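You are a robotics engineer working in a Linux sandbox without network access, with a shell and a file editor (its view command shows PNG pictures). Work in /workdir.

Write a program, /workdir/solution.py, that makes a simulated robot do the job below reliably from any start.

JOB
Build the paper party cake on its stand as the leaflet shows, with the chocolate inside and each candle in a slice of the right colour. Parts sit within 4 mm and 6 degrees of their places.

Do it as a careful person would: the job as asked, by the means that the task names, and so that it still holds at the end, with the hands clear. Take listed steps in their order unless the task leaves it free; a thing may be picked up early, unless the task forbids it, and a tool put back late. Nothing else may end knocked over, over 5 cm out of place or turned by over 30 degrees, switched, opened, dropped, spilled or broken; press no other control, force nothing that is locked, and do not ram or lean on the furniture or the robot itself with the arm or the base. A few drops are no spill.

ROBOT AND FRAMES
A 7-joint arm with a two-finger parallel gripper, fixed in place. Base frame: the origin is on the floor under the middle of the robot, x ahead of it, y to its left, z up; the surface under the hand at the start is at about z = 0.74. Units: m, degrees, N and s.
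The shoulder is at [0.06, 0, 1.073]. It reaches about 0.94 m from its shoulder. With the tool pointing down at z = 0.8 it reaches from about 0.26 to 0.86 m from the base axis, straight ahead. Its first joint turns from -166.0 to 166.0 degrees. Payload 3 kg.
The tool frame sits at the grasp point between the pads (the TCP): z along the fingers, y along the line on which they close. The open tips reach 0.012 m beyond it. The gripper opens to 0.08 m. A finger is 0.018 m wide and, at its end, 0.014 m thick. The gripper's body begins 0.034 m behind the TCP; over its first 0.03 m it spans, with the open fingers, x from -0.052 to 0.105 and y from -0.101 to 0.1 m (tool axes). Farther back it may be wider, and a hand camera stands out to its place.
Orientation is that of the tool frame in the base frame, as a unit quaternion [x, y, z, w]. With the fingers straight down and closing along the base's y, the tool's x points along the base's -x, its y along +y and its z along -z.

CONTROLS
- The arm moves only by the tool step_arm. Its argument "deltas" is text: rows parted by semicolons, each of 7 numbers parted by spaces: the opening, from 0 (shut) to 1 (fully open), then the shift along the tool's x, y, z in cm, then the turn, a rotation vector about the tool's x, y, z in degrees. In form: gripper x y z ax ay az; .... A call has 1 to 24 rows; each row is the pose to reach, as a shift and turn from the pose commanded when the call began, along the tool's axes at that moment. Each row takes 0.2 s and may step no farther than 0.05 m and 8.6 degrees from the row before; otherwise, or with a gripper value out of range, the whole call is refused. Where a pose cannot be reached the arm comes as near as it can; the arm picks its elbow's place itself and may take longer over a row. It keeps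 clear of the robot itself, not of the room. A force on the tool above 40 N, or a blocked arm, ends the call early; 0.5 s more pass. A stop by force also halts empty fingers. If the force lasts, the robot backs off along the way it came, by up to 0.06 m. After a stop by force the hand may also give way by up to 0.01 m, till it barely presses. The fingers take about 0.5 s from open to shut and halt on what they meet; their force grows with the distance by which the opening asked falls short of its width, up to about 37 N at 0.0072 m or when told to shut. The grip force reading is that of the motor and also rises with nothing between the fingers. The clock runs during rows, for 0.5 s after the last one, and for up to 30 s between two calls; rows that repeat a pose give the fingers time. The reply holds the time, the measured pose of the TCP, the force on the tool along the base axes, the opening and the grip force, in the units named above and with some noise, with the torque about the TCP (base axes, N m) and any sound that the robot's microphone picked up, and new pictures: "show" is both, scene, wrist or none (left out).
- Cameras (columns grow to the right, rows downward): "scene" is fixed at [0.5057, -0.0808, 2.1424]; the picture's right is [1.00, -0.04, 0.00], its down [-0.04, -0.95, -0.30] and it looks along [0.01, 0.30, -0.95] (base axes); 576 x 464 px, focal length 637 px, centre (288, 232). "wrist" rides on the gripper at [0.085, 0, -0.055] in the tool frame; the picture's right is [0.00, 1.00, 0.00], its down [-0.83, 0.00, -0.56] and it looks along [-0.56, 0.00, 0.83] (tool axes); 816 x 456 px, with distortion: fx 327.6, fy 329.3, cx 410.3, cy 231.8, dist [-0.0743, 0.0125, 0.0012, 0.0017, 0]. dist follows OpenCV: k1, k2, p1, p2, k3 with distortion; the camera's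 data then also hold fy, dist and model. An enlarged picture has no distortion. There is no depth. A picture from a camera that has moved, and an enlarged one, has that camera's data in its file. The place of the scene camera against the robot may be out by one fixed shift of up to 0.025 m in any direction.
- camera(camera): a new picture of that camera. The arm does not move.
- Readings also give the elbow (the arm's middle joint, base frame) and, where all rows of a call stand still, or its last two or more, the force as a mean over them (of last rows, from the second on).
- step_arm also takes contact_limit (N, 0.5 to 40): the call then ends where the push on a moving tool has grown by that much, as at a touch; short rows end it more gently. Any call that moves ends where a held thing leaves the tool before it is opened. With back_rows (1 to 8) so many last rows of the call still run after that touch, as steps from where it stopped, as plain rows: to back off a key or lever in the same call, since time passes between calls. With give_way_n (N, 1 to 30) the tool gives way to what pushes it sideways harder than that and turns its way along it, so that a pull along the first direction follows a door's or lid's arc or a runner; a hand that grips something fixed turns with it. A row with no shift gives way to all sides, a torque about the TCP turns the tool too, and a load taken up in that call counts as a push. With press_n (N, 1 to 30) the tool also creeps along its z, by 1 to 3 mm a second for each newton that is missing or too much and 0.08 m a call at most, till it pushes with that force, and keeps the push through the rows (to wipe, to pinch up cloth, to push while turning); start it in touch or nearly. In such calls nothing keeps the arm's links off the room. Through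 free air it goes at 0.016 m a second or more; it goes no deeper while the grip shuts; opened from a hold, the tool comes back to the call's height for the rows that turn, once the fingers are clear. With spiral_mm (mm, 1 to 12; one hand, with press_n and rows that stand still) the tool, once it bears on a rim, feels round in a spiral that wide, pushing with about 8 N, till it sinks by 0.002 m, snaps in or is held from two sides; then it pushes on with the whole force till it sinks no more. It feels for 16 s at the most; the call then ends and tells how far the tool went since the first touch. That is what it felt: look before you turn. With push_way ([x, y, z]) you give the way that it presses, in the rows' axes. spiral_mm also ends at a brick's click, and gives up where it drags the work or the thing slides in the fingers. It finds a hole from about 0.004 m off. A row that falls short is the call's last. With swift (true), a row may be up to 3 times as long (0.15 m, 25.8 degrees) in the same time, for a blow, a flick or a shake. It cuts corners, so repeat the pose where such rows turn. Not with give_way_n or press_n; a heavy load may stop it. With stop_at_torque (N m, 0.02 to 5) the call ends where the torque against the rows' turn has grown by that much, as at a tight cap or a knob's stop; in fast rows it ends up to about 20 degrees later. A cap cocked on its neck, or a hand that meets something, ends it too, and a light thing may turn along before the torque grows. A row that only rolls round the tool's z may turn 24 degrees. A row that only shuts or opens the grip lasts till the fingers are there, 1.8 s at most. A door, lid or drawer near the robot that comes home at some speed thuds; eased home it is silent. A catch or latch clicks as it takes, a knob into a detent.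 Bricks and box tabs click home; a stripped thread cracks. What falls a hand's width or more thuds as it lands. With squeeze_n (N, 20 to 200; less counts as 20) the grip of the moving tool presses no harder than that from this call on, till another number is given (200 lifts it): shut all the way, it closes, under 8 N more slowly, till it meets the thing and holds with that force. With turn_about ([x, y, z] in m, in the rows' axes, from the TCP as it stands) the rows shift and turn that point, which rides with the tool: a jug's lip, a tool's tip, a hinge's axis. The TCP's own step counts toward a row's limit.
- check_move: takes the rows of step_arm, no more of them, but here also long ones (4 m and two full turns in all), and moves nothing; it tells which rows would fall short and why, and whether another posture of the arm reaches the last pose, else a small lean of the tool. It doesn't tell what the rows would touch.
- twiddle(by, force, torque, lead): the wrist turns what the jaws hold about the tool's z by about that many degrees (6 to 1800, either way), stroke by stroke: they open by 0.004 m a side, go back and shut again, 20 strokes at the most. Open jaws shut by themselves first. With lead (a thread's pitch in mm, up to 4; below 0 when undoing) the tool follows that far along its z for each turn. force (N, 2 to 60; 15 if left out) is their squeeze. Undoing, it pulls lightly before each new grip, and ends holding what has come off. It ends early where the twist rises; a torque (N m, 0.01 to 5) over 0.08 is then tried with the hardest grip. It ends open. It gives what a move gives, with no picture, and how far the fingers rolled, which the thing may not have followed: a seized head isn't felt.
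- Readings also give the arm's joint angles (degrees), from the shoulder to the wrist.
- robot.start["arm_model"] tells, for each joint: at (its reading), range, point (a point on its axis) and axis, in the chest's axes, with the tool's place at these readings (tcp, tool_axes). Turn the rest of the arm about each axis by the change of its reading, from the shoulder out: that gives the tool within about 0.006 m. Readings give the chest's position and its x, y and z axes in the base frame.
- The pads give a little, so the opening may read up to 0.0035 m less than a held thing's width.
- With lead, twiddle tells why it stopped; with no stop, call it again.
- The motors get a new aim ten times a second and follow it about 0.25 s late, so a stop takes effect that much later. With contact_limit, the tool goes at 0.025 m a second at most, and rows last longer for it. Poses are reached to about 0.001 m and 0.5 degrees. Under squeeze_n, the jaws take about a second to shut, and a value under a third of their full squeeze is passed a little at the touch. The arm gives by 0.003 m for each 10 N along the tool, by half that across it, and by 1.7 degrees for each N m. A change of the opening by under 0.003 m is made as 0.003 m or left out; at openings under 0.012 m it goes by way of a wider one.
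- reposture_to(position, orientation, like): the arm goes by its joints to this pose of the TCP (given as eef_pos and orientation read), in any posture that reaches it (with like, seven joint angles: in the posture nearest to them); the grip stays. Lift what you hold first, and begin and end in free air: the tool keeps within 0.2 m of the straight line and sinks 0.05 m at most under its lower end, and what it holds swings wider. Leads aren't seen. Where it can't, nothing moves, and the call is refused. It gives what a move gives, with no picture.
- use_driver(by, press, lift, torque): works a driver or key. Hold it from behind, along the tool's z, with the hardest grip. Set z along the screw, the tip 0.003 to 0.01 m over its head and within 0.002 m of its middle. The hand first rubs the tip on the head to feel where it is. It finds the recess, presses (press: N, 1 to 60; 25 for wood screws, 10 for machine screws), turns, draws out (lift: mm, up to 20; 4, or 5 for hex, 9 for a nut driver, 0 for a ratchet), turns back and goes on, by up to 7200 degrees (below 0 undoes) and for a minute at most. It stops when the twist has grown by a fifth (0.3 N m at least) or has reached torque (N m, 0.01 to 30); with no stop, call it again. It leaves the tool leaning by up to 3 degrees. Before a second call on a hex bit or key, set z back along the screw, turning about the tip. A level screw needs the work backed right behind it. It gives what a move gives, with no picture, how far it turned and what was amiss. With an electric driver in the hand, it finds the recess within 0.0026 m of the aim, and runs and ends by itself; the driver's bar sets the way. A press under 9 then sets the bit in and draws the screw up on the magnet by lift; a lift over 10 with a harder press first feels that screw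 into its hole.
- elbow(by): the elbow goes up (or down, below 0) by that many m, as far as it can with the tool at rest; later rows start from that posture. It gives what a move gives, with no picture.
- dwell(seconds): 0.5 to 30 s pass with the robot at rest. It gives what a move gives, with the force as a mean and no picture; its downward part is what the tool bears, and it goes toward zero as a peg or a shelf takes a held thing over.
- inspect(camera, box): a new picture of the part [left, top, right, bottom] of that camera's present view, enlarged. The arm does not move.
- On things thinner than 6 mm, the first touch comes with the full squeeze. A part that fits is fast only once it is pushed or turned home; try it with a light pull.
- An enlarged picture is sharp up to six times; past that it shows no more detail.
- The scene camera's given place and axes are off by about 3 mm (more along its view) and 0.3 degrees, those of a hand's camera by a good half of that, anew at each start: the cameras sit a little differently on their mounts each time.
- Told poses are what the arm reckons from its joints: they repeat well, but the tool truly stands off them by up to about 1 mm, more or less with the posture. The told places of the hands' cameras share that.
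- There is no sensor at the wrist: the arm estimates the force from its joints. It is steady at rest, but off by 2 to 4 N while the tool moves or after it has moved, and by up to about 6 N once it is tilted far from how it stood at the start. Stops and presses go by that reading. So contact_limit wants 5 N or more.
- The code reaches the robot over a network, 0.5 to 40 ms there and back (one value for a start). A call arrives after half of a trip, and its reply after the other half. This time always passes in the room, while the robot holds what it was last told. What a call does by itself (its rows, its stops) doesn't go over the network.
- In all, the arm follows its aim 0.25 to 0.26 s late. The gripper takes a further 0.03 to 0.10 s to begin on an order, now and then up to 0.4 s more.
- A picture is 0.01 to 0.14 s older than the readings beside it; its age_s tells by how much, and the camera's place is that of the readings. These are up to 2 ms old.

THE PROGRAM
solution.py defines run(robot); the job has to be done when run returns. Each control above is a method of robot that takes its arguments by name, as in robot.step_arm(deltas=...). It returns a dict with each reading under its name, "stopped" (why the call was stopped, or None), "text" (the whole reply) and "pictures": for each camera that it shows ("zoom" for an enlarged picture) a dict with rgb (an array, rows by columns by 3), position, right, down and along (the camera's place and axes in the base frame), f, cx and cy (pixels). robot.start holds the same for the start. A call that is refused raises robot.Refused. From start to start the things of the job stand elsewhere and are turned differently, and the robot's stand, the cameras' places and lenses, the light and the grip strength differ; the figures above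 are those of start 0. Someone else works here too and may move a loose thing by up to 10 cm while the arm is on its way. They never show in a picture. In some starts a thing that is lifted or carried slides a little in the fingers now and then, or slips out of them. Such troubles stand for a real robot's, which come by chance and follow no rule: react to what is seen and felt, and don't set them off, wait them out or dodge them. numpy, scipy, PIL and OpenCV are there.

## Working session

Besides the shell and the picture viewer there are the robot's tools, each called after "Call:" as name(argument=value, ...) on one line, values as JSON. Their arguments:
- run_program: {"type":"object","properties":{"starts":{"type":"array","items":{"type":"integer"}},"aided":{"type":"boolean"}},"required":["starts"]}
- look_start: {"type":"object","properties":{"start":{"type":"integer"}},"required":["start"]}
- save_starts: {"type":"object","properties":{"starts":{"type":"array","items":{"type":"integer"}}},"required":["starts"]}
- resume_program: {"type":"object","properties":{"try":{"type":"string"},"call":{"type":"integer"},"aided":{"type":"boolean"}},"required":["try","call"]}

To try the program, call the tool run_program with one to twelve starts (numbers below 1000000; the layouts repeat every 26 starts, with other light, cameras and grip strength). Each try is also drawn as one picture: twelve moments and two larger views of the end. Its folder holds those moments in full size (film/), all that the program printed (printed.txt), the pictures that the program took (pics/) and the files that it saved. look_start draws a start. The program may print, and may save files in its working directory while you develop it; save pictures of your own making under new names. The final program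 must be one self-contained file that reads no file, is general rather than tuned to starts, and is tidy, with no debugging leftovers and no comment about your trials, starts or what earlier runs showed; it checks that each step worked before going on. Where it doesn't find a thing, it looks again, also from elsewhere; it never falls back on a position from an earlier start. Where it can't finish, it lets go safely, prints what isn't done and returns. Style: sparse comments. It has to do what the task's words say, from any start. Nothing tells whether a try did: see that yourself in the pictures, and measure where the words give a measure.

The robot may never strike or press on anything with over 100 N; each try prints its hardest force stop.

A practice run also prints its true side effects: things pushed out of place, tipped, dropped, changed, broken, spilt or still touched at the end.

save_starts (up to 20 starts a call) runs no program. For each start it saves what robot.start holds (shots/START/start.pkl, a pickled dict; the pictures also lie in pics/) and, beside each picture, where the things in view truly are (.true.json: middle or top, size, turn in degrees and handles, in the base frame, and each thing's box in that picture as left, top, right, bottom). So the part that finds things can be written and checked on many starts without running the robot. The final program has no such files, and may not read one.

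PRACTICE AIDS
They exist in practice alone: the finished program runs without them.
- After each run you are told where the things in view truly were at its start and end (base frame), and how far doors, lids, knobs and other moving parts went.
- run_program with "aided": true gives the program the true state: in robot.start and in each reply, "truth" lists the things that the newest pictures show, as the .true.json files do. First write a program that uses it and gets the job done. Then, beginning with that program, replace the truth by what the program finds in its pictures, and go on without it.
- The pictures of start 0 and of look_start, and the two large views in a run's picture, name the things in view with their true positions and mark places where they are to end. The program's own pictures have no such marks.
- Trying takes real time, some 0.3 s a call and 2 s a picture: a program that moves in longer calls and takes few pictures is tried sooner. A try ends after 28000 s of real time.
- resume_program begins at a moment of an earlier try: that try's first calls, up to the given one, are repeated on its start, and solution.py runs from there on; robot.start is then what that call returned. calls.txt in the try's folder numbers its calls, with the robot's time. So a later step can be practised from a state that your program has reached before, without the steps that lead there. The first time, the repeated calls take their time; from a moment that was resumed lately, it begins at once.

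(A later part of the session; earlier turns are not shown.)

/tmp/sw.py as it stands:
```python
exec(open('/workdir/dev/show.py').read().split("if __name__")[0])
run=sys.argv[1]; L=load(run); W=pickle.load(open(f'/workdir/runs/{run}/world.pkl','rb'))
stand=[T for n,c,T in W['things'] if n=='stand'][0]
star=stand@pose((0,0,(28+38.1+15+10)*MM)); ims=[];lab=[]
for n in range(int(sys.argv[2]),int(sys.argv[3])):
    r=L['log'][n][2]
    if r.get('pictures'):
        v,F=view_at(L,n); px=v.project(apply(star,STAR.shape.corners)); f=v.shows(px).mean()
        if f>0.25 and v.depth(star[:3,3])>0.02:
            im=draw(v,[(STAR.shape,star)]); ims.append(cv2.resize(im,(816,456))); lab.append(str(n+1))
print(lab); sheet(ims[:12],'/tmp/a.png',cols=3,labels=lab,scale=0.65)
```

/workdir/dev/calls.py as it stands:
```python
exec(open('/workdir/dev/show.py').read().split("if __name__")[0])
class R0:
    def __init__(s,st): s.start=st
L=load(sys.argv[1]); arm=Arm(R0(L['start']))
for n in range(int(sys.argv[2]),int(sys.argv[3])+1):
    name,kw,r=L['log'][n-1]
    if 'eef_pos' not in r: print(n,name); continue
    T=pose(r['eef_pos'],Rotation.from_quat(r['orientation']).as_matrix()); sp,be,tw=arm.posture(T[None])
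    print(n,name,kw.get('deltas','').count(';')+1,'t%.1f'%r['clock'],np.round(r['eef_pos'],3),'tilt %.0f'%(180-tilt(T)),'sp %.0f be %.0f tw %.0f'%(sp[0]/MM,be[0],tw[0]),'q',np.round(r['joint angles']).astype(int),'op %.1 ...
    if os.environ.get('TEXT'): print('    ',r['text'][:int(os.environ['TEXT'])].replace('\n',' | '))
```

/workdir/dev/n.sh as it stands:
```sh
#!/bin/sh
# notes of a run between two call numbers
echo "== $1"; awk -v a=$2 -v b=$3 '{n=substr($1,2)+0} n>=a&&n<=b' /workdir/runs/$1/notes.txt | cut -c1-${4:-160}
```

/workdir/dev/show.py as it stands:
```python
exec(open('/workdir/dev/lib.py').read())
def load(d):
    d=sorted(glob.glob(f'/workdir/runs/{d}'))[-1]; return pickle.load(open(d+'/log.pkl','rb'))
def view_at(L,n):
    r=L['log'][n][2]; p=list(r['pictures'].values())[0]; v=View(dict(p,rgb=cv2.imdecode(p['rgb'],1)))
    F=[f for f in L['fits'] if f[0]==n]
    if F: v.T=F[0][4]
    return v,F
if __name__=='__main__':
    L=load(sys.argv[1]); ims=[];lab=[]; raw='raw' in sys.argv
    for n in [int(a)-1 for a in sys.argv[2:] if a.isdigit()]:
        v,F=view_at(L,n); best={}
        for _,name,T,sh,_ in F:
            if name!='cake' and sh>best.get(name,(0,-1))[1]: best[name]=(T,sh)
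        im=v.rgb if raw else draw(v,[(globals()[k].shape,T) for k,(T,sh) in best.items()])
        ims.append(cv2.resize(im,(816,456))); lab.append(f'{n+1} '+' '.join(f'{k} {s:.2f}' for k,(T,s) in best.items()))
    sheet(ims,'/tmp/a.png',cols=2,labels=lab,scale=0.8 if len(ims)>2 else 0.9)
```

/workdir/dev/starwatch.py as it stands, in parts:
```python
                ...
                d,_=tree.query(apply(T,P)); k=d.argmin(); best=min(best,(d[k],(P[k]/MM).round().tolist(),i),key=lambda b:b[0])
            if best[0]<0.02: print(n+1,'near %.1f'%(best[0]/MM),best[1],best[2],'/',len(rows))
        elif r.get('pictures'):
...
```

Call:
run_program(starts=[112,113,117,118,122,124,125,126])

```text
start 112: the program ran to its end; ended at 851 s after 586 calls; force stops 0; side effects: none; picture: runs/038_start112/film.png
truly, at the start (base frame, m): cake slice box middle [0.487, 0.586, 0.768], turned -45.0 degrees; paper candle middle [0.693, 0.375, 0.782], turned -45.0 degrees; cake slice box middle [0.363, 0.59, 0.768], turned -45.0 degrees; paper candle middle [0.725, 0.343, 0.782], turned -45.0 degrees; cake slice box middle [0.286, 0.729, 0.768], turned 168.0 degrees; paper candle middle [0.686, 0.304, 0.782], turned -45.0 degrees; cake slice box middle [0.406, 0.33, 0.768], turned 148.0 degrees; paper candle middle [0.757, 0.311, 0.782], turned -45.0 degrees; cake slice box middle [0.298, 0.506, 0.768], turned -78.0 degrees; paper candle middle [0.654, 0.336, 0.782], turned -45.0 degrees; cake slice box middle [0.423, 0.65, 0.768], turned -45.0 degrees; paper candle middle [0.718, 0.272, 0.782], turned -45.0 degrees; round tier box middle [0.551, 0.228, 0.771], turned -119.0 degrees; foil-wrapped chocolate middle [0.853, 0.25, 0.758], turned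 133.0 degrees; round tier lid middle [0.711, 0.051, 0.761], turned 78.0 degrees; small top tier middle [0.817, 0.293, 0.761], turned 67.0 degrees
truly, at the end (base frame, m): cake slice box middle [0.539, 0.487, 0.804], turned -165.0 degrees; paper candle middle [0.604, 0.425, 0.842], turned -68.0 degrees; cake slice box middle [0.502, 0.451, 0.804], turned -105.0 degrees; paper candle middle [0.566, 0.386, 0.842], turned -15.0 degrees; cake slice box middle [0.6, 0.425, 0.804], turned 75.0 degrees; paper candle middle [0.538, 0.49, 0.842], turned 11.0 degrees; cake slice box middle [0.588, 0.474, 0.804], turned 135.0 degrees; paper candle middle [0.499, 0.452, 0.842], turned -123.0 degrees; cake slice box middle [0.515, 0.402, 0.804], turned -45.0 degrees; cake slice box middle [0.565, 0.39, 0.804], turned 15.0 degrees; paper candle middle [0.302, 0.467, 0.753], turned 45.0 degrees; round tier box middle [0.552, 0.439, 0.835], turned -94.0 degrees; round tier lid middle [0.551, 0.439, 0.863], turned 115.0 degrees; small top tier middle [0.551, 0.439, 0.878], turned -35.0 degrees; star topper middle [0.551, 0.439, 0.909], turned -45.0 degrees; cake project board middle [0.516, 0.403, 0.751], turned -45.0 degrees
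[389] Trying again: the yellow candle is not where it was put.
[469] Trying again: the yellow candle has to be taken anew.
[488] Trying again: the yellow candle has to be taken anew.
[506] Trying again: the yellow candle has to be taken anew.
[524] Trying again: the yellow candle has to be taken anew.
[542] Trying again: the yellow candle has to be taken anew.
[560] Trying again: the yellow candle has to be taken anew.
[579] Trying again: the yellow candle has to be taken anew.
[586] Trying again: the yellow candle has to be taken another way.
[586] Trying again: no way to take the yellow candle.
[586] Stopped: no way to take the yellow candle.
calls 586 cpu 67 clock 851.0

start 113: the program ran to its end; ended at 687 s after 530 calls; force stops 0; side effects: none; picture: runs/038_start113/film.png
truly, at the start (base frame, m): cake slice box middle [0.479, 0.63, 0.764], turned 132.0 degrees; paper candle middle [0.622, 0.375, 0.782], turned -45.0 degrees; cake slice box middle [0.273, 0.381, 0.768], turned -126.0 degrees; paper candle middle [0.654, 0.343, 0.782], turned -45.0 degrees; cake slice box middle [0.168, 0.652, 0.768], turned 64.0 degrees; paper candle middle [0.615, 0.304, 0.782], turned -45.0 degrees; cake slice box middle [0.365, 0.307, 0.768], turned 31.0 degrees; paper candle middle [0.686, 0.311, 0.782], turned -45.0 degrees; cake slice box middle [0.189, 0.481, 0.768], turned 24.0 degrees; paper candle middle [0.583, 0.336, 0.782], turned -45.0 degrees; cake slice box middle [0.397, 0.684, 0.768], turned -21.0 degrees; paper candle middle [0.647, 0.272, 0.782], turned -45.0 degrees; round tier box middle [0.484, 0.238, 0.771], turned -126.0 degrees; foil-wrapped chocolate middle [0.742, 0.255, 0.758], turned -45.0 degrees; round tier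 lid middle [0.617, 0.192, 0.761], turned 76.0 degrees; small top tier middle [0.75, 0.192, 0.761], turned -133.0 degrees
truly, at the end (base frame, m): cake slice box middle [0.468, 0.487, 0.804], turned -164.0 degrees; paper candle middle [0.534, 0.425, 0.842], turned -63.0 degrees; cake slice box middle [0.431, 0.452, 0.804], turned -105.0 degrees; paper candle middle [0.495, 0.386, 0.842], turned -27.0 degrees; cake slice box middle [0.53, 0.426, 0.804], turned 75.0 degrees; paper candle middle [0.467, 0.491, 0.842], turned 18.0 degrees; cake slice box middle [0.494, 0.39, 0.804], turned 15.0 degrees; paper candle middle [0.52, 0.477, 0.842], turned 75.0 degrees; cake slice box middle [0.445, 0.402, 0.804], turned -44.0 degrees; paper candle middle [0.442, 0.399, 0.842], turned -74.0 degrees; cake slice box middle [0.517, 0.475, 0.804], turned 135.0 degrees; paper candle middle [0.428, 0.453, 0.842], turned -135.0 degrees; round tier box middle [0.482, 0.439, 0.835], turned -61.0 degrees; round tier lid middle [0.481, 0.438, 0.863], turned 106.0 degrees; small top tier middle [0.481, 0.439, 0.878], turned 5.0 degrees; star topper middle [0.481, 0.439, 0.909], turned -45.0 degrees
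[134] Trying again: the part slipped out of the fingers.
[159] Trying again: the part slipped out of the fingers.
[498] Trying again: the yellow candle did not go home.
[514] Trying again: the yellow candle did not go home.
calls 530 cpu 46 clock 686.7

start 117: the program ran to its end; ended at 1163 s after 800 calls; force stops 0; side effects: none; picture: runs/038_start117/film.png
truly, at the start (base frame, m): cake slice box middle [0.487, 0.515, 0.768], turned -45.0 degrees; paper candle middle [0.693, 0.304, 0.782], turned -45.0 degrees; cake slice box middle [0.363, 0.519, 0.768], turned -45.0 degrees; paper candle middle [0.725, 0.272, 0.782], turned -45.0 degrees; cake slice box middle [0.344, 0.7, 0.768], turned -48.0 degrees; paper candle middle [0.686, 0.233, 0.782], turned -45.0 degrees; cake slice box middle [0.427, 0.455, 0.768], turned -45.0 degrees; paper candle middle [0.757, 0.24, 0.782], turned -45.0 degrees; cake slice box middle [0.334, 0.456, 0.768], turned 133.0 degrees; paper candle middle [0.654, 0.265, 0.782], turned -45.0 degrees; cake slice box middle [0.423, 0.579, 0.768], turned -45.0 degrees; paper candle middle [0.718, 0.202, 0.782], turned -45.0 degrees; round tier box middle [0.346, 0.337, 0.771], turned -33.0 degrees; foil-wrapped chocolate middle [0.775, 0.214, 0.758], turned 134.0 degrees; round tier lid middle [0.724, 0.054, 0.761], turned 136.0 degrees; small top tier middle [0.577, 0.076, 0.761], turned -145.0 degrees
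truly, at the end (base frame, m): cake slice box middle [0.516, 0.332, 0.804], turned -45.0 degrees; paper candle middle [0.513, 0.33, 0.842], turned -148.0 degrees; cake slice box middle [0.502, 0.382, 0.804], turned -105.0 degrees; paper candle middle [0.498, 0.383, 0.842], turned -141.0 degrees; cake slice box middle [0.539, 0.418, 0.804], turned -165.0 degrees; paper candle middle [0.538, 0.421, 0.842], turned 17.0 degrees; cake slice box middle [0.587, 0.404, 0.804], turned 135.0 degrees; paper candle middle [0.566, 0.316, 0.842], turned -59.0 degrees; cake slice box middle [0.601, 0.355, 0.804], turned 75.0 degrees; paper candle middle [0.605, 0.354, 0.842], turned -20.0 degrees; cake slice box middle [0.565, 0.319, 0.804], turned 15.0 degrees; paper candle middle [0.59, 0.407, 0.842], turned 81.0 degrees; round tier box middle [0.55, 0.368, 0.835], turned -45.0 degrees; round tier lid middle [0.55, 0.368, 0.863], turned 165.0 degrees; small top tier middle [0.55, 0.368, 0.878], turned -75.0 degrees; star topper middle [0.55, 0.368, 0.909], turned -103.0 degrees
[208] Trying again: the gold chocolate has to be taken another way.
[412] Trying again: the yellow candle did not go home.
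[430] Trying again: the yellow candle did not go home.
[441] Trying again: the yellow candle did not go home.
[451] Trying again: the yellow candle did not go home.
[460] Trying again: the yellow candle did not go home.
[559] The gold star has been disturbed.
[559] Trying again: the gold star was not found.
[567] Trying again: no way to take the gold star.
[570] Trying again: no way to take the gold star.
[613] Trying again: the gold star was not found.
[660] Trying again: the gold star was not found.
[705] Trying again: the gold star was not found.
[750] Trying again: the gold star was not found.
[795] Trying again: the gold star was not found.
[800] Stopped: too many attempts.
calls 800 cpu 191 clock 1162.8

start 118: the program ran to its end; ended at 615 s after 436 calls; force stops 0; side effects: none; picture: runs/038_start118/film.png
truly, at the start (base frame, m): cake slice box middle [0.487, 0.515, 0.768], turned -45.0 degrees; paper candle middle [0.693, 0.304, 0.782], turned -45.0 degrees; cake slice box middle [0.363, 0.519, 0.768], turned -45.0 degrees; paper candle middle [0.725, 0.272, 0.782], turned -45.0 degrees; cake slice box middle [0.287, 0.653, 0.768], turned -33.0 degrees; paper candle middle [0.686, 0.233, 0.782], turned -45.0 degrees; cake slice box middle [0.351, 0.317, 0.768], turned 41.0 degrees; paper candle middle [0.757, 0.24, 0.782], turned -45.0 degrees; cake slice box middle [0.27, 0.484, 0.768], turned -148.0 degrees; paper candle middle [0.654, 0.265, 0.782], turned -45.0 degrees; cake slice box middle [0.423, 0.579, 0.768], turned -45.0 degrees; paper candle middle [0.718, 0.202, 0.782], turned -45.0 degrees; round tier box middle [0.491, 0.17, 0.771], turned 177.0 degrees; foil-wrapped chocolate middle [0.794, 0.211, 0.758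], turned 122.0 degrees; round tier lid middle [0.677, 0.172, 0.761], turned -49.0 degrees; small top tier middle [0.826, 0.107, 0.761], turned -121.0 degrees
truly, at the end (base frame, m): cake slice box middle [0.516, 0.331, 0.804], turned -45.0 degrees; paper candle middle [0.604, 0.354, 0.842], turned -107.0 degrees; cake slice box middle [0.565, 0.319, 0.804], turned 15.0 degrees; paper candle middle [0.566, 0.315, 0.842], turned -15.0 degrees; cake slice box middle [0.539, 0.417, 0.804], turned -165.0 degrees; paper candle middle [0.539, 0.42, 0.842], turned 17.0 degrees; cake slice box middle [0.587, 0.404, 0.804], turned 135.0 degrees; paper candle middle [0.59, 0.407, 0.842], turned 81.0 degrees; cake slice box middle [0.601, 0.355, 0.804], turned 76.0 degrees; paper candle middle [0.513, 0.328, 0.842], turned -76.0 degrees; cake slice box middle [0.503, 0.381, 0.804], turned -105.0 degrees; paper candle middle [0.499, 0.382, 0.842], turned 162.0 degrees; round tier box middle [0.553, 0.367, 0.835], turned -116.0 degrees; round tier lid middle [0.553, 0.367, 0.863], turned -175.0 degrees; small top tier middle [0.553, 0.367, 0.878], turned 28.0 degrees; star topper middle [0.553, 0.367, 0.909], turned -46.0 degrees
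[88] Trying again: the pink slice is not where it was.
calls 436 cpu 41 clock 614.9

start 122: the program ran to its end; ended at 1017 s after 735 calls; force stops 0; side effects: none; picture: runs/038_start122/film.png
truly, at the start (base frame, m): cake slice box middle [0.452, 0.621, 0.768], turned -45.0 degrees; paper candle middle [0.658, 0.41, 0.782], turned -45.0 degrees; cake slice box middle [0.328, 0.625, 0.768], turned -45.0 degrees; paper candle middle [0.689, 0.378, 0.782], turned -45.0 degrees; cake slice box middle [0.195, 0.688, 0.768], turned 1.0 degrees; paper candle middle [0.651, 0.339, 0.782], turned -45.0 degrees; cake slice box middle [0.392, 0.561, 0.768], turned -45.0 degrees; paper candle middle [0.721, 0.346, 0.782], turned -45.0 degrees; cake slice box middle [0.223, 0.491, 0.768], turned 102.0 degrees; paper candle middle [0.619, 0.371, 0.782], turned -45.0 degrees; cake slice box middle [0.388, 0.685, 0.768], turned -45.0 degrees; paper candle middle [0.682, 0.308, 0.782], turned -45.0 degrees; round tier box middle [0.339, 0.385, 0.771], turned -18.0 degrees; foil-wrapped chocolate middle [0.83, 0.284, 0.758], turned -153.0 degrees; round tier lid middle [0.631, 0.122, 0.761], turned -105.0 degrees; small top tier middle [0.654, 0.251, 0.761], turned 84.0 degrees
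truly, at the end (base frame, m): cake slice box middle [0.481, 0.438, 0.804], turned -46.0 degrees; cake slice box middle [0.468, 0.487, 0.804], turned -105.0 degrees; cake slice box middle [0.504, 0.523, 0.804], turned -165.0 degrees; paper candle middle [0.503, 0.527, 0.842], turned 17.0 degrees; cake slice box middle [0.552, 0.509, 0.804], turned 135.0 degrees; paper candle middle [0.327, 0.444, 0.753], turned -135.0 degrees; paper candle middle [0.464, 0.487, 0.842], turned 171.0 degrees; round tier box middle [0.517, 0.475, 0.835], turned 20.0 degrees; round tier lid middle [0.517, 0.475, 0.863], turned -75.0 degrees; small top tier middle [0.516, 0.475, 0.878], turned 116.0 degrees; star topper middle [0.517, 0.475, 0.909], turned -45.0 degrees; cake project board middle [0.481, 0.438, 0.751], turned -45.0 degrees; cake stand middle [0.516, 0.474, 0.77], turned -45.0 degrees
[331] Trying again: the part slipped out of the fingers.
[495] Trying again: the yellow candle did not go home.
[504] Trying again: the yellow candle did not go home.
[519] Trying again: the yellow candle did not go home.
[549] Trying again: the yellow candle is not where it was put.
[615] Trying again: the yellow candle has to be taken anew.
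[635] Trying again: the yellow candle has to be taken anew.
[654] Trying again: the yellow candle has to be taken anew.
[673] Trying again: the yellow candle has to be taken anew.
[691] Trying again: the yellow candle has to be taken anew.
[710] Trying again: the yellow candle has to be taken anew.
[728] Trying again: the yellow candle has to be taken anew.
[735] Trying again: the yellow candle has to be taken another way.
[735] Trying again: no way to take the yellow candle.
[735] Stopped: no way to take the yellow candle.
calls 735 cpu 69 clock 1016.5

start 124: the program ran to its end; ended at 1021 s after 706 calls; force stops 0; side effects: none; picture: runs/038_start124/film.png
truly, at the start (base frame, m): cake slice box middle [0.452, 0.621, 0.768], turned -45.0 degrees; paper candle middle [0.658, 0.41, 0.782], turned -45.0 degrees; cake slice box middle [0.378, 0.351, 0.768], turned 50.0 degrees; paper candle middle [0.689, 0.378, 0.782], turned -45.0 degrees; cake slice box middle [0.303, 0.798, 0.768], turned -108.0 degrees; paper candle middle [0.651, 0.339, 0.782], turned -45.0 degrees; cake slice box middle [0.296, 0.452, 0.768], turned -114.0 degrees; paper candle middle [0.721, 0.346, 0.782], turned -45.0 degrees; cake slice box middle [0.266, 0.587, 0.768], turned 101.0 degrees; paper candle middle [0.619, 0.371, 0.782], turned -45.0 degrees; cake slice box middle [0.348, 0.656, 0.768], turned 28.0 degrees; paper candle middle [0.682, 0.308, 0.782], turned -45.0 degrees; round tier box middle [0.569, 0.252, 0.771], turned 9.0 degrees; foil-wrapped chocolate middle [0.825, 0.268, 0.758], turned 60.0 degrees; round tier lid middle [0.629, 0.148, 0.761], turned -127.0 degrees; small top tier middle [0.75, 0.166, 0.761], turned 82.0 degrees
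truly, at the end (base frame, m): cake slice box middle [0.503, 0.523, 0.804], turned -165.0 degrees; paper candle middle [0.567, 0.46, 0.842], turned 146.0 degrees; cake slice box middle [0.529, 0.425, 0.804], turned 15.0 degrees; paper candle middle [0.53, 0.421, 0.842], turned -27.0 degrees; cake slice box middle [0.48, 0.438, 0.804], turned -45.0 degrees; cake slice box middle [0.553, 0.51, 0.804], turned 135.0 degrees; paper candle middle [0.262, 0.508, 0.753], turned -15.0 degrees; cake slice box middle [0.564, 0.461, 0.804], turned 75.0 degrees; paper candle middle [0.477, 0.435, 0.842], turned -93.0 degrees; cake slice box middle [0.467, 0.488, 0.804], turned -105.0 degrees; paper candle middle [0.463, 0.489, 0.842], turned -17.0 degrees; round tier box middle [0.514, 0.474, 0.835], turned 34.0 degrees; round tier lid middle [0.514, 0.473, 0.863], turned -102.0 degrees; small top tier middle [0.515, 0.473, 0.878], turned -145.0 degrees; star topper middle [0.516, 0.474, 0.91], turned -44.0 degrees; cake project board middle [0.481, 0.438, 0.751], turned -45.0 degrees
[163] Trying again: the brown slice is not where it was.
[401] Trying again: the yellow candle did not go home.
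[410] Trying again: the yellow candle did not go home.
[419] Trying again: the yellow candle did not go home.
[465] Trying again: the yellow candle is not where it was put.
[484] Trying again: the yellow candle is not where it was.
[552] Trying again: the yellow candle has to be taken anew.
[574] Trying again: the yellow candle has to be taken anew.
[594] Trying again: the yellow candle has to be taken anew.
[612] Trying again: the yellow candle has to be taken anew.
[631] Trying again: the yellow candle has to be taken anew.
[650] Trying again: the yellow candle has to be taken anew.
[669] Trying again: the yellow candle has to be taken anew.
[687] Trying again: the yellow candle has to be taken anew.
[706] Trying again: the yellow candle has to be taken anew.
[706] Stopped: the yellow candle has to be taken anew.
calls 706 cpu 77 clock 1021.3

start 125: the program ran to its end; ended at 850 s after 581 calls; force stops 0; side effects: none; picture: runs/038_start125/film.png
truly, at the start (base frame, m): cake slice box middle [0.403, 0.611, 0.768], turned -151.0 degrees; paper candle middle [0.728, 0.41, 0.782], turned -45.0 degrees; cake slice box middle [0.486, 0.785, 0.763], turned 22.0 degrees; paper candle middle [0.76, 0.378, 0.782], turned -45.0 degrees; cake slice box middle [0.269, 0.621, 0.768], turned -24.0 degrees; paper candle middle [0.721, 0.339, 0.782], turned -45.0 degrees; cake slice box middle [0.499, 0.315, 0.768], turned -39.0 degrees; paper candle middle [0.792, 0.346, 0.782], turned -45.0 degrees; cake slice box middle [0.42, 0.409, 0.768], turned -162.0 degrees; paper candle middle [0.689, 0.371, 0.782], turned -45.0 degrees; cake slice box middle [0.459, 0.685, 0.768], turned -45.0 degrees; paper candle middle [0.753, 0.308, 0.782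], turned -45.0 degrees; round tier box middle [0.57, 0.233, 0.771], turned -9.0 degrees; foil-wrapped chocolate middle [0.849, 0.29, 0.758], turned -45.0 degrees; round tier lid middle [0.67, 0.159, 0.761], turned 116.0 degrees; small top tier middle [0.905, 0.226, 0.758], turned -55.0 degrees
truly, at the end (base frame, m): cake slice box middle [0.635, 0.461, 0.804], turned 75.0 degrees; paper candle middle [0.639, 0.461, 0.842], turned 79.0 degrees; cake slice box middle [0.623, 0.509, 0.804], turned 135.0 degrees; paper candle middle [0.601, 0.421, 0.842], turned -27.0 degrees; cake slice box middle [0.551, 0.438, 0.804], turned -45.0 degrees; paper candle middle [0.573, 0.526, 0.842], turned 17.0 degrees; cake slice box middle [0.6, 0.425, 0.804], turned 14.0 degrees; paper candle middle [0.534, 0.489, 0.842], turned -129.0 degrees; cake slice box middle [0.574, 0.522, 0.804], turned -165.0 degrees; paper candle middle [0.548, 0.435, 0.842], turned -86.0 degrees; cake slice box middle [0.538, 0.488, 0.804], turned -105.0 degrees; paper candle middle [0.392, 0.428, 0.753], turned 47.0 degrees; round tier box middle [0.587, 0.473, 0.835], turned 1.0 degrees; round tier lid middle [0.587, 0.474, 0.863], turned 146.0 degrees; small top tier middle [0.587, 0.474, 0.878], turned -37.0 degrees; star topper middle [0.588, 0.474, 0.91], turned -45.0 degrees
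[430] Trying again: the yellow candle is not where it was put.
[507] Trying again: the yellow candle has to be taken anew.
[526] Trying again: the yellow candle has to be taken anew.
[533] Trying again: the yellow candle is not where it was.
[541] Trying again: the yellow candle is not where it was.
[549] Trying again: the yellow candle is not where it was.
[557] Trying again: the yellow candle is not where it was.
[565] Trying again: the yellow candle is not where it was.
[573] Trying again: the yellow candle is not where it was.
[581] Trying again: the yellow candle is not where it was.
[581] Stopped: the yellow candle is not where it was.
calls 581 cpu 57 clock 850.1

start 126: the program ran to its end; ended at 928 s after 632 calls; force stops 1, the hardest at 40 N; side effects: none; picture: runs/038_start126/film.png
truly, at the start (base frame, m): cake slice box middle [0.488, 0.604, 0.768], turned 86.0 degrees; paper candle middle [0.728, 0.339, 0.782], turned -45.0 degrees; cake slice box middle [0.399, 0.554, 0.768], turned -45.0 degrees; paper candle middle [0.76, 0.308, 0.782], turned -45.0 degrees; cake slice box middle [0.321, 0.604, 0.768], turned -46.0 degrees; paper candle middle [0.721, 0.269, 0.782], turned -45.0 degrees; cake slice box middle [0.308, 0.519, 0.768], turned -37.0 degrees; paper candle middle [0.792, 0.276, 0.782], turned -45.0 degrees; cake slice box middle [0.346, 0.382, 0.768], turned -21.0 degrees; paper candle middle [0.689, 0.301, 0.782], turned -45.0 degrees; cake slice box middle [0.636, 0.55, 0.764], turned 128.0 degrees; paper candle middle [0.753, 0.237, 0.782], turned -45.0 degrees; round tier box middle [0.805, 0.364, 0.768], turned 98.0 degrees; foil-wrapped chocolate middle [0.849, 0.219, 0.758], turned -45.0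 degrees; round tier lid middle [0.701, 0.203, 0.761], turned -10.0 degrees; small top tier middle [0.762, 0.145, 0.761], turned -73.0 degrees
truly, at the end (base frame, m): cake slice box middle [0.636, 0.391, 0.804], turned 75.0 degrees; paper candle middle [0.574, 0.455, 0.842], turned 93.0 degrees; cake slice box middle [0.538, 0.416, 0.804], turned -105.0 degrees; paper candle middle [0.601, 0.351, 0.842], turned -3.0 degrees; cake slice box middle [0.575, 0.452, 0.804], turned -165.0 degrees; paper candle middle [0.639, 0.39, 0.842], turned -175.0 degrees; cake slice box middle [0.601, 0.355, 0.804], turned 15.0 degrees; paper candle middle [0.535, 0.417, 0.842], turned -116.0 degrees; cake slice box middle [0.551, 0.368, 0.804], turned -45.0 degrees; paper candle middle [0.548, 0.365, 0.842], turned -50.0 degrees; cake slice box middle [0.623, 0.439, 0.804], turned 135.0 degrees; paper candle middle [0.344, 0.448, 0.753], turned -15.0 degrees; round tier box middle [0.587, 0.404, 0.835], turned 4.0 degrees; round tier lid middle [0.587, 0.405, 0.863], turned -149.0 degrees; small top tier middle [0.587, 0.405, 0.878], turned 122.0 degrees; star topper middle [0.587, 0.405, 0.909], turned -45.0 degrees
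[227] Trying again: the gold chocolate has to be taken another way.
[430] Trying again: the yellow candle is not where it was put.
[510] Trying again: the yellow candle has to be taken anew.
[531] Trying again: the yellow candle has to be taken anew.
[537] Trying again: the yellow candle is not where it was.
[555] Trying again: the yellow candle has to be taken anew.
[574] Trying again: the yellow candle has to be taken anew.
[591] Trying again: the yellow candle has to be taken anew.
[603] Trying again: the yellow candle is not where it was.
[620] Trying again: the yellow candle has to be taken anew.
[632] Trying again: the yellow candle is not where it was.
[632] Stopped: the yellow candle is not where it was.
calls 632 cpu 68 clock 928.3
```

```bash
cd /workdir && for s in 112 113 117 118 122 124 125 126; do echo "== $s"; grep -E "CHOOSE yellow|PRINT" runs/038_start$s/notes.txt | grep -v "Not done" | sed 's/PRINT Trying again: the/!/; s/CHOOSE yellow candle//; s/ w 7//; s/ r 0.*//' | head -14 | tr '\n' ';' | cut -c1-700; echo; done; sh dev/n.sh 038_start112 370 392 170
```

```text
== 112
[360]  cost 4.3 pitch 50 tip 32.0;[389] ! yellow candle is not where it was put.;[397]  cost 4.3 pitch 50 tip 32.0;[425]  cost 4.6 pitch 50 tip 32.0;[451]  cost 36.5 pitch 50 tip -8.9;[469] ! yellow candle has to be taken anew.;[472]  cost 35.0 pitch -55 tip 21.3;[488] ! yellow candle has to be taken anew.;[491]  cost 33.3 pitch -45 tip 23.3;[506] ! yellow candle has to be taken anew.;[509]  cost 33.3 pitch -45 tip 23.3;[524] ! yellow candle has to be taken anew.;[527]  cost 33.3 pitch -45 tip 23.3;[542] ! yellow candle has to be taken anew.;

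== 113
[134] ! part slipped out of the fingers.;[159] ! part slipped out of the fingers.;[423]  cost 4.2 pitch 50 tip 32.0;[451]  cost 4.4 pitch -30 tip 32.0;[472]  cost 4.5 pitch 50 tip 32.0;[498] ! yellow candle did not go home.;[514] ! yellow candle did not go home.;

== 117
[208] ! gold chocolate has to be taken another way.;[367]  cost 4.5 pitch -30 tip 32.0;[387]  cost 4.3 pitch 50 tip 32.0;[412] ! yellow candle did not go home.;[430] ! yellow candle did not go home.;[441] ! yellow candle did not go home.;[451] ! yellow candle did not go home.;[460] ! yellow candle did not go home.;[471]  cost 4.6 pitch 50 tip 32.0;[493]  cost 4.2 pitch 50 tip 32.0;[523]  cost 5.6 pitch 65 tip 19.7;[559] PRINT The gold star has been disturbed.;[559] ! gold star was not found.;[567] PRINT Trying again: no way to take the gold star.;

== 118
[88] ! pink slice is not where it was.;[363]  cost 4.3 pitch 50 tip 32.0;[388]  cost 4.9 pitch -30 tip 32.0;[411]  cost 5.5 pitch 50 tip 32.0;

== 122
[331] ! part slipped out of the fingers.;[445]  cost 4.3 pitch 50 tip 32.0;[469]  cost 4.6 pitch 50 tip 32.0;[495] ! yellow candle did not go home.;[504] ! yellow candle did not go home.;[519] ! yellow candle did not go home.;[549] ! yellow candle is not where it was put.;[552]  cost 4.6 pitch 50 tip 32.0;[575]  cost 4.3 pitch 50 tip 32.0;[599]  cost 34.8 pitch 90 tip 16.0;[615] ! yellow candle has to be taken anew.;[619]  cost 33.3 pitch -45 tip 23.3;[635] ! yellow candle has to be taken anew.;[638]  cost 34.3 pitch -65 tip 19.7;

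== 124
[163] ! brown slice is not where it was.;[375]  cost 4.3 pitch 50 tip 32.0;[401] ! yellow candle did not go home.;[410] ! yellow candle did not go home.;[419] ! yellow candle did not go home.;[435]  cost 4.3 pitch 50 tip 32.0;[465] ! yellow candle is not where it was put.;[475]  cost 4.2 pitch 50 tip 32.0;[484] ! yellow candle is not where it was.;[488]  cost 4.2 pitch 65 tip 19.7;[512]  cost 5.6 pitch 50 tip 32.0;[534]  cost 40.5 pitch 50 tip -8.9;[552] ! yellow candle has to be taken anew.;[555]  cost 34.4 pitch -55 tip 21.3;

== 125
[400]  cost 4.3 pitch 50 tip 32.0;[430] ! yellow candle is not where it was put.;[438]  cost 4.3 pitch 50 tip 32.0;[467]  cost 4.6 pitch 50 tip 32.0;[489]  cost 36.5 pitch 50 tip -8.9;[507] ! yellow candle has to be taken anew.;[510]  cost 33.8 pitch -45 tip 23.3;[526] ! yellow candle has to be taken anew.;[529]  cost 13.0 pitch -10 tip 40.0;[533] ! yellow candle is not where it was.;[537]  cost 19.5 pitch -10 tip 32.0;[541] ! yellow candle is not where it was.;[545]  cost 13.0 pitch -10 tip 40.0;[549] ! yellow candle is not where it was.;

== 126
[227] ! gold chocolate has to be taken another way.;[399]  cost 4.3 pitch 50 tip 32.0;[430] ! yellow candle is not where it was put.;[438]  cost 4.3 pitch 50 tip 32.0;[469]  cost 4.6 pitch 50 tip 32.0;[491]  cost 36.5 pitch 50 tip -8.9;[510] ! yellow candle has to be taken anew.;[514]  cost 33.3 pitch -45 tip 23.3;[531] ! yellow candle has to be taken anew.;[534]  cost 19.3 pitch 45 tip 23.3;[537] ! yellow candle is not where it was.;[540]  cost 33.9 pitch -55 tip 21.3;[555] ! yellow candle has to be taken anew.;[558]  cost 33.3 pitch -45 tip 23.3;

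== 038_start112
[375]  held [-18.4   0.2   6.6] [-0.  -5.4 -0. ] [0.66, '..', 0.74] open 6.0/21.0
[375]  cake [ 0.6 -0.   0.9] [ 0.   0.  -0.2] [0.5 0.7 1. ] [-0.  -0.  -0.2] [0.6, 0.76]
[376] step 8 stop: None F [ 0.  -1.8  0.4] z 0.8941 open 6.0 
[377]  held [ 0.2 -0.  -0.1] [-0.  -0.  -0.1] [0.72, '..', 0.78] open 6.0/21.2
[377]  cake [-0.1  0.2  0.4] [0.  0.  0.1] [-0.1  0.1  0.4] [ 0.  -0.   0.1] [0.57, 0.28, 0.28]
[378] step 6 stop: None F [ 0.1 -1.1  2.7] z 0.8731 open 6.0 
[379]  held [0. 0. 0.] [ 0.  0. -0.] [] open 6.0/21.7
[379]  cake [0. 0. 0.] [0. 0. 0.]  [0.22]
[379]  left -1.2
[384]  cake [0. 0. 0.] [0. 0. 0.]  [0.15]
[387]  cake [-0.4 -0.1 -0.7] [0.  0.  0.2]  [0.62]
[389]  cake [0.7 0.  0.4] [0.  0.  0.1]  [0.54]
[389] PRINT Trying again: the yellow candle is not where it was put.
[390]  cake [ 0.  -0.   0.1] [0. 0. 0.]  [0.55]
[392]  cake [-0.7  0.1 -0.5] [ 0.   0.  -0.1]  [0.62]
```

```bash
cd /workdir && export OMP_NUM_THREADS=1 && sh dev/n.sh 038_start112 360 374 170 && python3 dev/show.py 038_start112 367 375 377 379
```

```text
== 038_start112
[360]  cake [-0.  -0.2 -0.2] [0.  0.  0.2]  [0.44]
[360]  SITS pink slice True [-0.6  0.2 -0. ] tilt 0.0 yaw -0.0 [0.91, 0.92]
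[360]  SITS pink slice True [-0.6  0.2 -0. ] tilt 0.0 yaw -0.0 []
[360] CHOOSE yellow candle cost 4.3 pitch 50 w 7 tip 32.0 r 0.77
[364]  sight [0.  0.5 0.5] [-0.3  0.1  0.1] [0.86]
[366] step 6 stop: None F [ 0.  -1.6  1.9] z 0.7954 open 17.0 
[367]  sight [-0.2 -0.1 -0. ] [ 0.1  0.  -0.1] [0.97]
```

View /tmp/a.png

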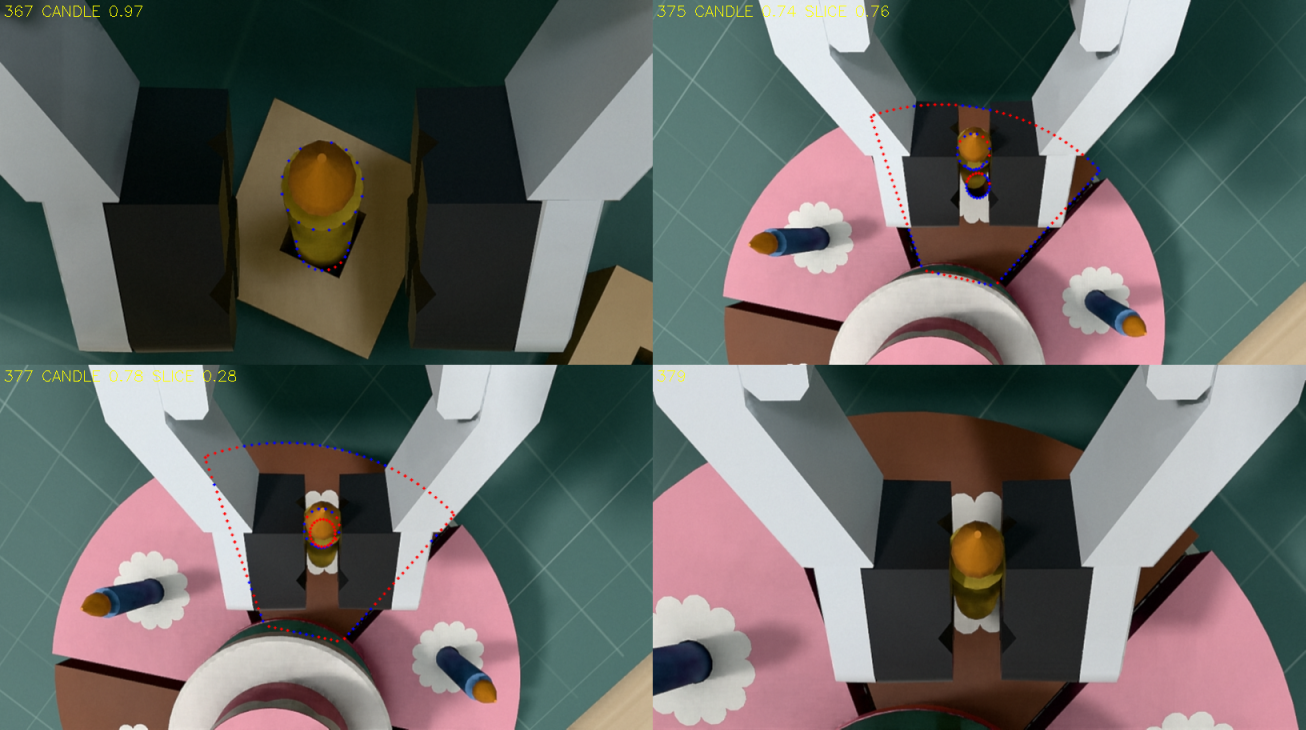

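```bash
cd /workdir && export OMP_NUM_THREADS=1 && python3 dev/starwatch.py 038_start117 300 560 | awk '/yaw/{if($5>0.5)print; next} $3<13' | head -50; grep -n "stop: [^Ni]" runs/038_start126/notes.txt | cut -c1-200
```

```text
300    yaw -1.7 share 0.57
301 near 0.4 [4.0, -4.0, 5.0] 0 / 6
302    yaw -0.7 share 0.75
303 near 2.6 [9.0, -7.0, 12.0] 0 / 2
304 near 2.8 [7.0, -7.0, 10.0] 0 / 5
305 near 9.1 [2.0, 3.0, 12.0] 0 / 2
306 near 10.4 [-0.0, -9.0, 12.0] 0 / 2
307    yaw -0.4 share 0.76
308 near 10.4 [-0.0, -9.0, 12.0] 0 / 20
317 near 11.1 [22.0, 36.0, -41.0] 5 / 7
318    yaw 0.1 share 0.77
319 near 11.0 [25.0, 33.0, -50.0] 0 / 4
321 near 10.5 [45.0, 17.0, -74.0] 4 / 6
323 near 10.8 [45.0, 17.0, -74.0] 0 / 2
324 near 10.7 [25.0, 33.0, -50.0] 2 / 6
337 near 11.2 [-22.0, 36.0, -41.0] 14 / 16
339 near 9.4 [-27.0, 32.0, -58.0] 2 / 4
341 near 8.6 [-27.0, 32.0, -58.0] 0 / 6
343 near 9.5 [-30.0, 32.0, -76.0] 0 / 2
344 near 8.7 [-27.0, 32.0, -58.0] 1 / 6
345 near 12.6 [-20.0, 35.0, -34.0] 0 / 2
346 near 12.5 [-20.0, 35.0, -34.0] 0 / 2
359 near 12.7 [-53.0, -15.0, -41.0] 2 / 4
361 near 12.1 [-53.0, -15.0, -41.0] 0 / 6
363 near 12.3 [-53.0, -15.0, -41.0] 0 / 2
364 near 12.4 [-53.0, -15.0, -41.0] 0 / 5
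548 near 10.7 [-9.0, 6.0, 12.0] 16 / 20
237:[318] step None stop: stopped in row 1: the force on the tool passed its limit at 40 N (the readings are from after the stop); the commanded pose is now the measured one F [-0.9  0.2 -1.3] z 0.802
```

```bash
cd /workdir && export OMP_NUM_THREADS=1 && python3 /tmp/sw.py 038_start117 316 560; python3 dev/calls.py 038_start126 315 322 | cut -c1-200; sh dev/n.sh 038_start126 308 324 150
```

```text
['318', '320', '322', '338', '340', '358', '360', '362', '367', '378', '380', '382', '387', '550', '553', '555', '557', '559', '560']
315 step_arm 2 t423.2 [0.803 0.174 0.84 ] tilt 1 sp 43 be 58 tw -77 q [  -1   58   22   66  -21   60 -113] op 17.5/0.0 F [-1.2  0.3 -0.4]  
316 step_arm 3 t425.5 [0.803 0.174 0.803] tilt 0 sp 41 be 55 tw -77 q [   0   62   21   65  -22   57 -113] op 17.5/0.0 F [-2.2  0.4  0.5]  
317 inspect
318 step_arm 2 t426.8 [0.803 0.174 0.803] tilt 0 sp 41 be 55 tw -77 q [   0   62   21   65  -22   57 -113] op 7.2/21.8 F [-0.9  0.2 -1.3] stopped in row 1: the force on the tool passed its limit at  
319 step_arm 5 t428.3 [0.803 0.173 0.823] tilt 0 sp 42 be 57 tw -77 q [  -1   60   22   66  -22   59 -113] op 7.2/17.7 F [-2.1  0.7 -2. ]  
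320 step_arm 20 t432.9 [0.587 0.405 0.965] tilt 0 sp 135 be 56 tw -52 q [ 11  30  31  98 -18  57 -87] op 7.2/17.2 F [-0.5 -1.8  0.1]  
321 step_arm 2 t433.8 [0.587 0.404 0.965] tilt 0 sp 135 be 56 tw -53 q [ 11  30  31  98 -18  57 -87] op 7.2/17.9 F [-0.6 -1.9  0.1]  
322 inspect
== 038_start126
[308]  held [ 0.1  0.2 -0.5] [-0.2 -0.5 -0.4] [0.94, 0.94] open 33.5/2.1
[308]  cake [-0.4 -0.1  0.1] [0. 0. 0.]  [0.88]
[308]  left 0.0
[311]  cake [ 0.4 -0.5  0.1] [ 0.  0. -0.]  [0.85]
[311]  SITS white lid True [-0.2  0.4  0. ] tilt 0.0 yaw 0.0 [0.92, 0.93]
[311]  SITS white lid True [-0.2  0.4  0. ] tilt 0.0 yaw 0.0 []
[311] CHOOSE gold star cost 0.4 pitch 0 w 7 tip 41.0 r 0.82
[314]  sight [ 0.4 -0.8  0.6] [ 0.2  0.4 -0.2] [0.91]
[316] step 6 stop: None F [-2.2  0.4  0.5] z 0.8027 open 17.5 
[317]  sight [-0.   0.2 -0.1] [ 0.2  0.2 -0.1] [0.88]
[318] step None stop: stopped in row 1: the force on the tool passed its limit at 40 N (the readings are from after the stop); the commanded pose is n
[322]  held [-0.1  0.1 -0.7] [-0.1 -1.7 -0.1] [0.88, 0.88] open 7.2/17.9
[322]  cake [0.4 0.7 0.2] [0. 0. 0.] [0.1 0.7 0.2] [-0.  0.  0.] [0.87, 0.86]
[323] step 8 stop: None F [-0.6  0.8 -1. ] z 0.9481 open 7.2 
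[324]  held [-0.1 -0.1  0.4] [0.1 0.2 0.1] [0.9, 0.91] open 7.2/17.4
[324]  cake [-0.2  0.1 -0.2] [0. 0. 0.] [-0.2  0.  -0.2] [ 0. -0.  0.] [0.86, 0.87]
```

View /tmp/a.png

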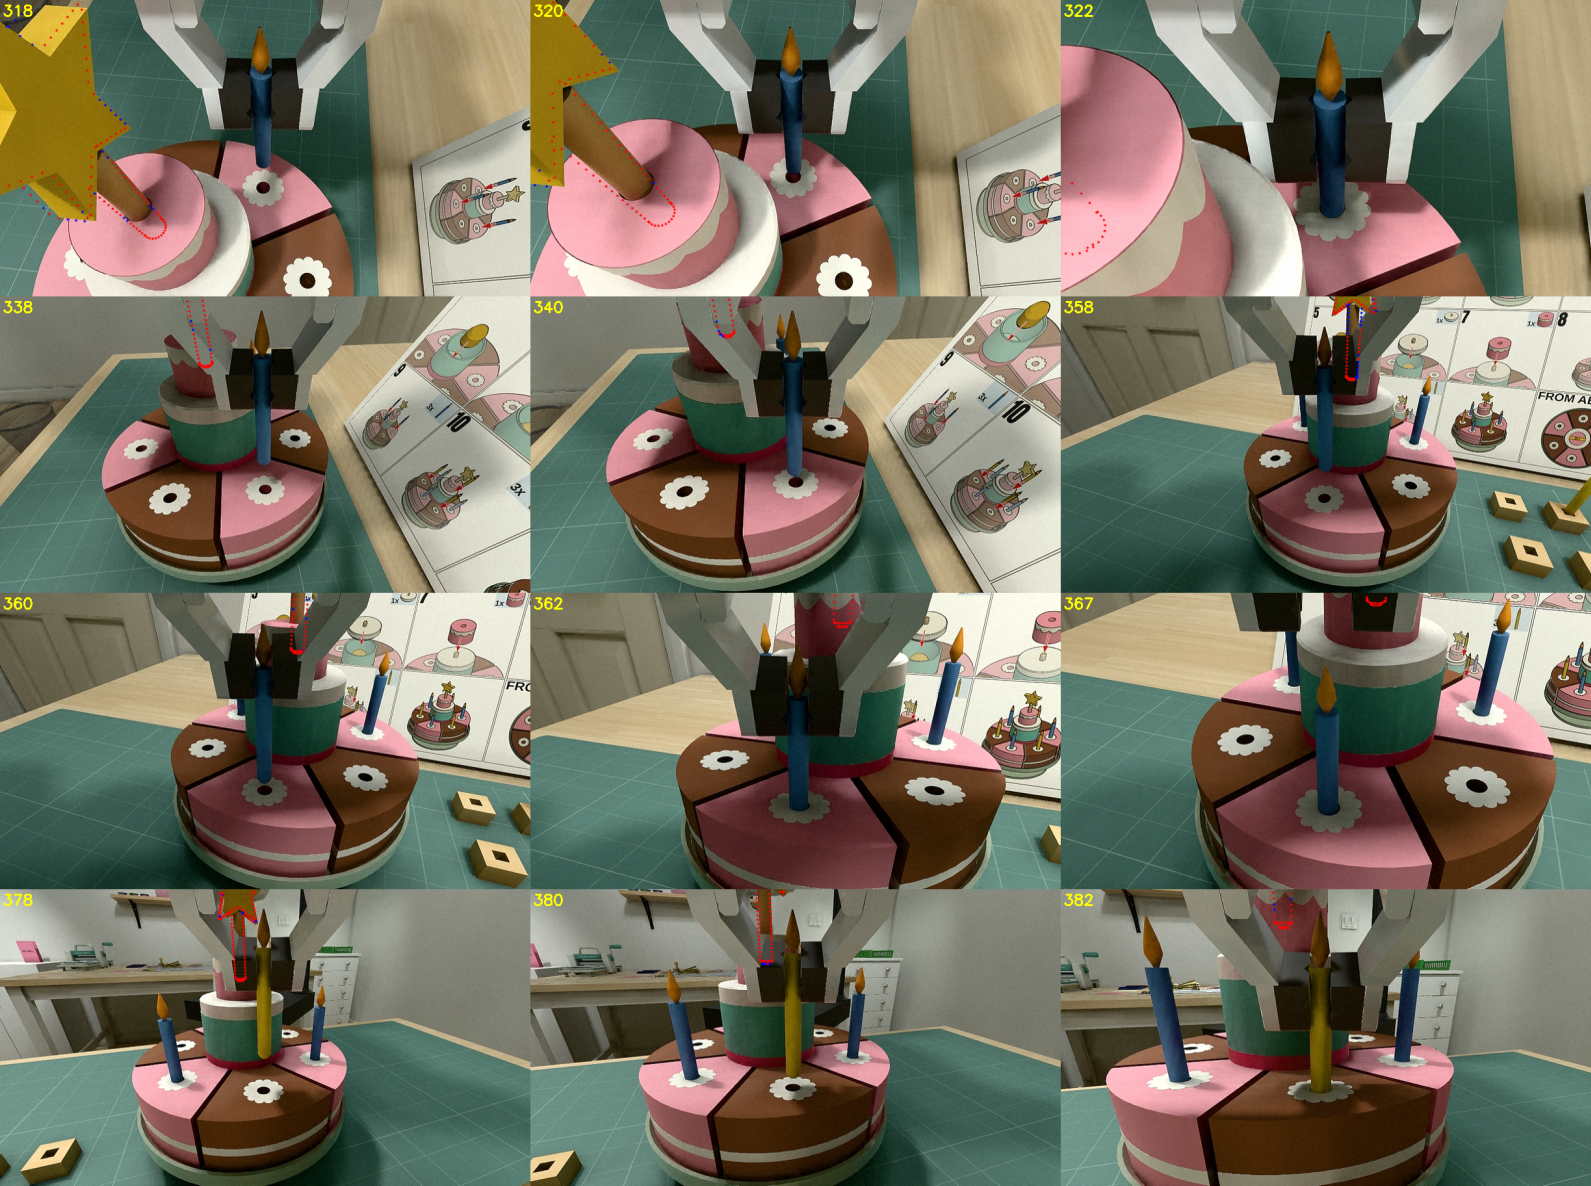

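```bash
cd /workdir && export OMP_NUM_THREADS=1 && sed 's/if best\[0\]<0.02/if best[0]<0.024/' dev/starwatch.py > /tmp/sw2.py && python3 /tmp/sw2.py 038_start117 385 552 | awk '{printf "%s; ",$0}' | cut -c1-2500; echo; sh dev/n.sh 038_start117 387 548 130 | grep -E "held \[ *-?[0-9]+\.[0-9] .*\.\.|CHOOSE|PRINT|stop: [^N]" | head -40
```

```text
402 near 22.2 [9.0, -3.0, 12.0] 11 / 15; 413 near 21.1 [9.0, -3.0, 12.0] 2 / 20; 416 near 21.7 [9.0, 3.0, 12.0] 3 / 7; 472 near 21.5 [-20.0, 98.0, -34.0] 7 / 20; 507 near 22.9 [9.0, -3.0, 12.0] 12 / 16; 517 near 19.8 [78.0, -12.0, -43.0] 4 / 6; 519 near 20.1 [78.0, -12.0, -43.0] 0 / 2; 524 near 21.6 [9.0, -6.0, 12.0] 1 / 20; 548 near 10.7 [-9.0, 6.0, 12.0] 16 / 20; 549 near 22.0 [-9.0, 6.0, 12.0] 0 / 7; 550    yaw 1.3 share 0.36; 551 near 13.9 [-9.0, -11.0, 12.0] 10 / 20; 552 near 14.2 [-7.0, 16.0, 12.0] 0 / 11; 

[387] CHOOSE yellow candle cost 4.3 pitch 50 w 7 tip 32.0 r 0.79
[403]  held [-4.2  0.9 -3.4] [-0.2 -5.7 -1.1] [0.75, '..', 0.82] open 6.0/21.3
[408] step 6 stop: in row 5: F [2.3 1.6 4.1] z 0.8683 open 6.0 
[410] step 10 stop: in row 3: F [1.4 1.2 2.1] z 0.8673 open 6.4 
[412] PRINT Trying again: the yellow candle did not go home.
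[419]  held [ 7.5 -0.3  0.3] [0.1 4.9 0.2] [0.52, '..', 0.92] open 6.4/18.0
[426] step 6 stop: in row 3: F [-0.3 -0.9 -0.1] z 0.8680 open 6.4 
[428] step 10 stop: in row 3: F [ 0.8 -1.2  4.8] z 0.8675 open 6.4 
[430] PRINT Trying again: the yellow candle did not go home.
[437] step 6 stop: in row 3: F [ 0.9 -1.8  3. ] z 0.8677 open 6.4 
[439] step 10 stop: in row 3: F [ 1.8 -0.4  1.4] z 0.8674 open 6.4 
[441] PRINT Trying again: the yellow candle did not go home.
[447] step 6 stop: in row 3: F [ 1.5 -0.2  2.3] z 0.8073 open 6.4 
[449] step 10 stop: in row 2: F [ 0.7 -1.2  4.5] z 0.8071 open 6.4 
[451] PRINT Trying again: the yellow candle did not go home.
[456] step 6 stop: in row 3: F [ 1.2 -1.5  2.7] z 0.8075 open 6.4 
[458] step 10 stop: in row 3: F [-0.2 -2.6  1. ] z 0.8072 open 6.4 
[459]  held [ 6.8 -1.7  6.2] [0.3 9.4 2. ] [0.54, '..', 0.94] open 6.4/18.8
[460] PRINT Trying again: the yellow candle did not go home.
[471] CHOOSE yellow candle cost 4.6 pitch 50 w 7 tip 32.0 r 0.77
[493] CHOOSE yellow candle cost 4.2 pitch 50 w 7 tip 32.0 r 0.75
[510]  held [0.1 0.5 0.2] [-0.1  0.2 -0.6] [0.45, '..', 0.65] open 6.4/17.3
[512]  held [0.3 0.1 0.4] [-0.   0.5 -0.1] [0.61, '..', 0.79] open 6.4/17.1
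[514]  held [ 0.4 -0.5  0.4] [0.1 0.6 0.6] [0.57, '..', 0.79] open 6.4/17.1
[523] CHOOSE yellow candle cost 5.6 pitch 65 w 7 tip 19.7 r 0.57
[541] step 6 stop: in row 6: F [ 0.6 -1.5  5.2] z 0.8429 open 6.0 
```

```bash
cd /workdir && export OMP_NUM_THREADS=1 && sh dev/n.sh 038_start125 524 541 150; python3 dev/show.py 038_start125 529 533
```

```text
== 038_start125
[526] PRINT Trying again: the yellow candle has to be taken anew.
[529]  coverage candle 0.85
[529] CHOOSE yellow candle cost 13.0 pitch -10 w 7 tip 40.0 r 0.58
[533] PRINT Trying again: the yellow candle is not where it was.
[537]  coverage candle 0.89
[537] CHOOSE yellow candle cost 19.5 pitch -10 w 7 tip 32.0 r 0.58
[541] PRINT Trying again: the yellow candle is not where it was.
```

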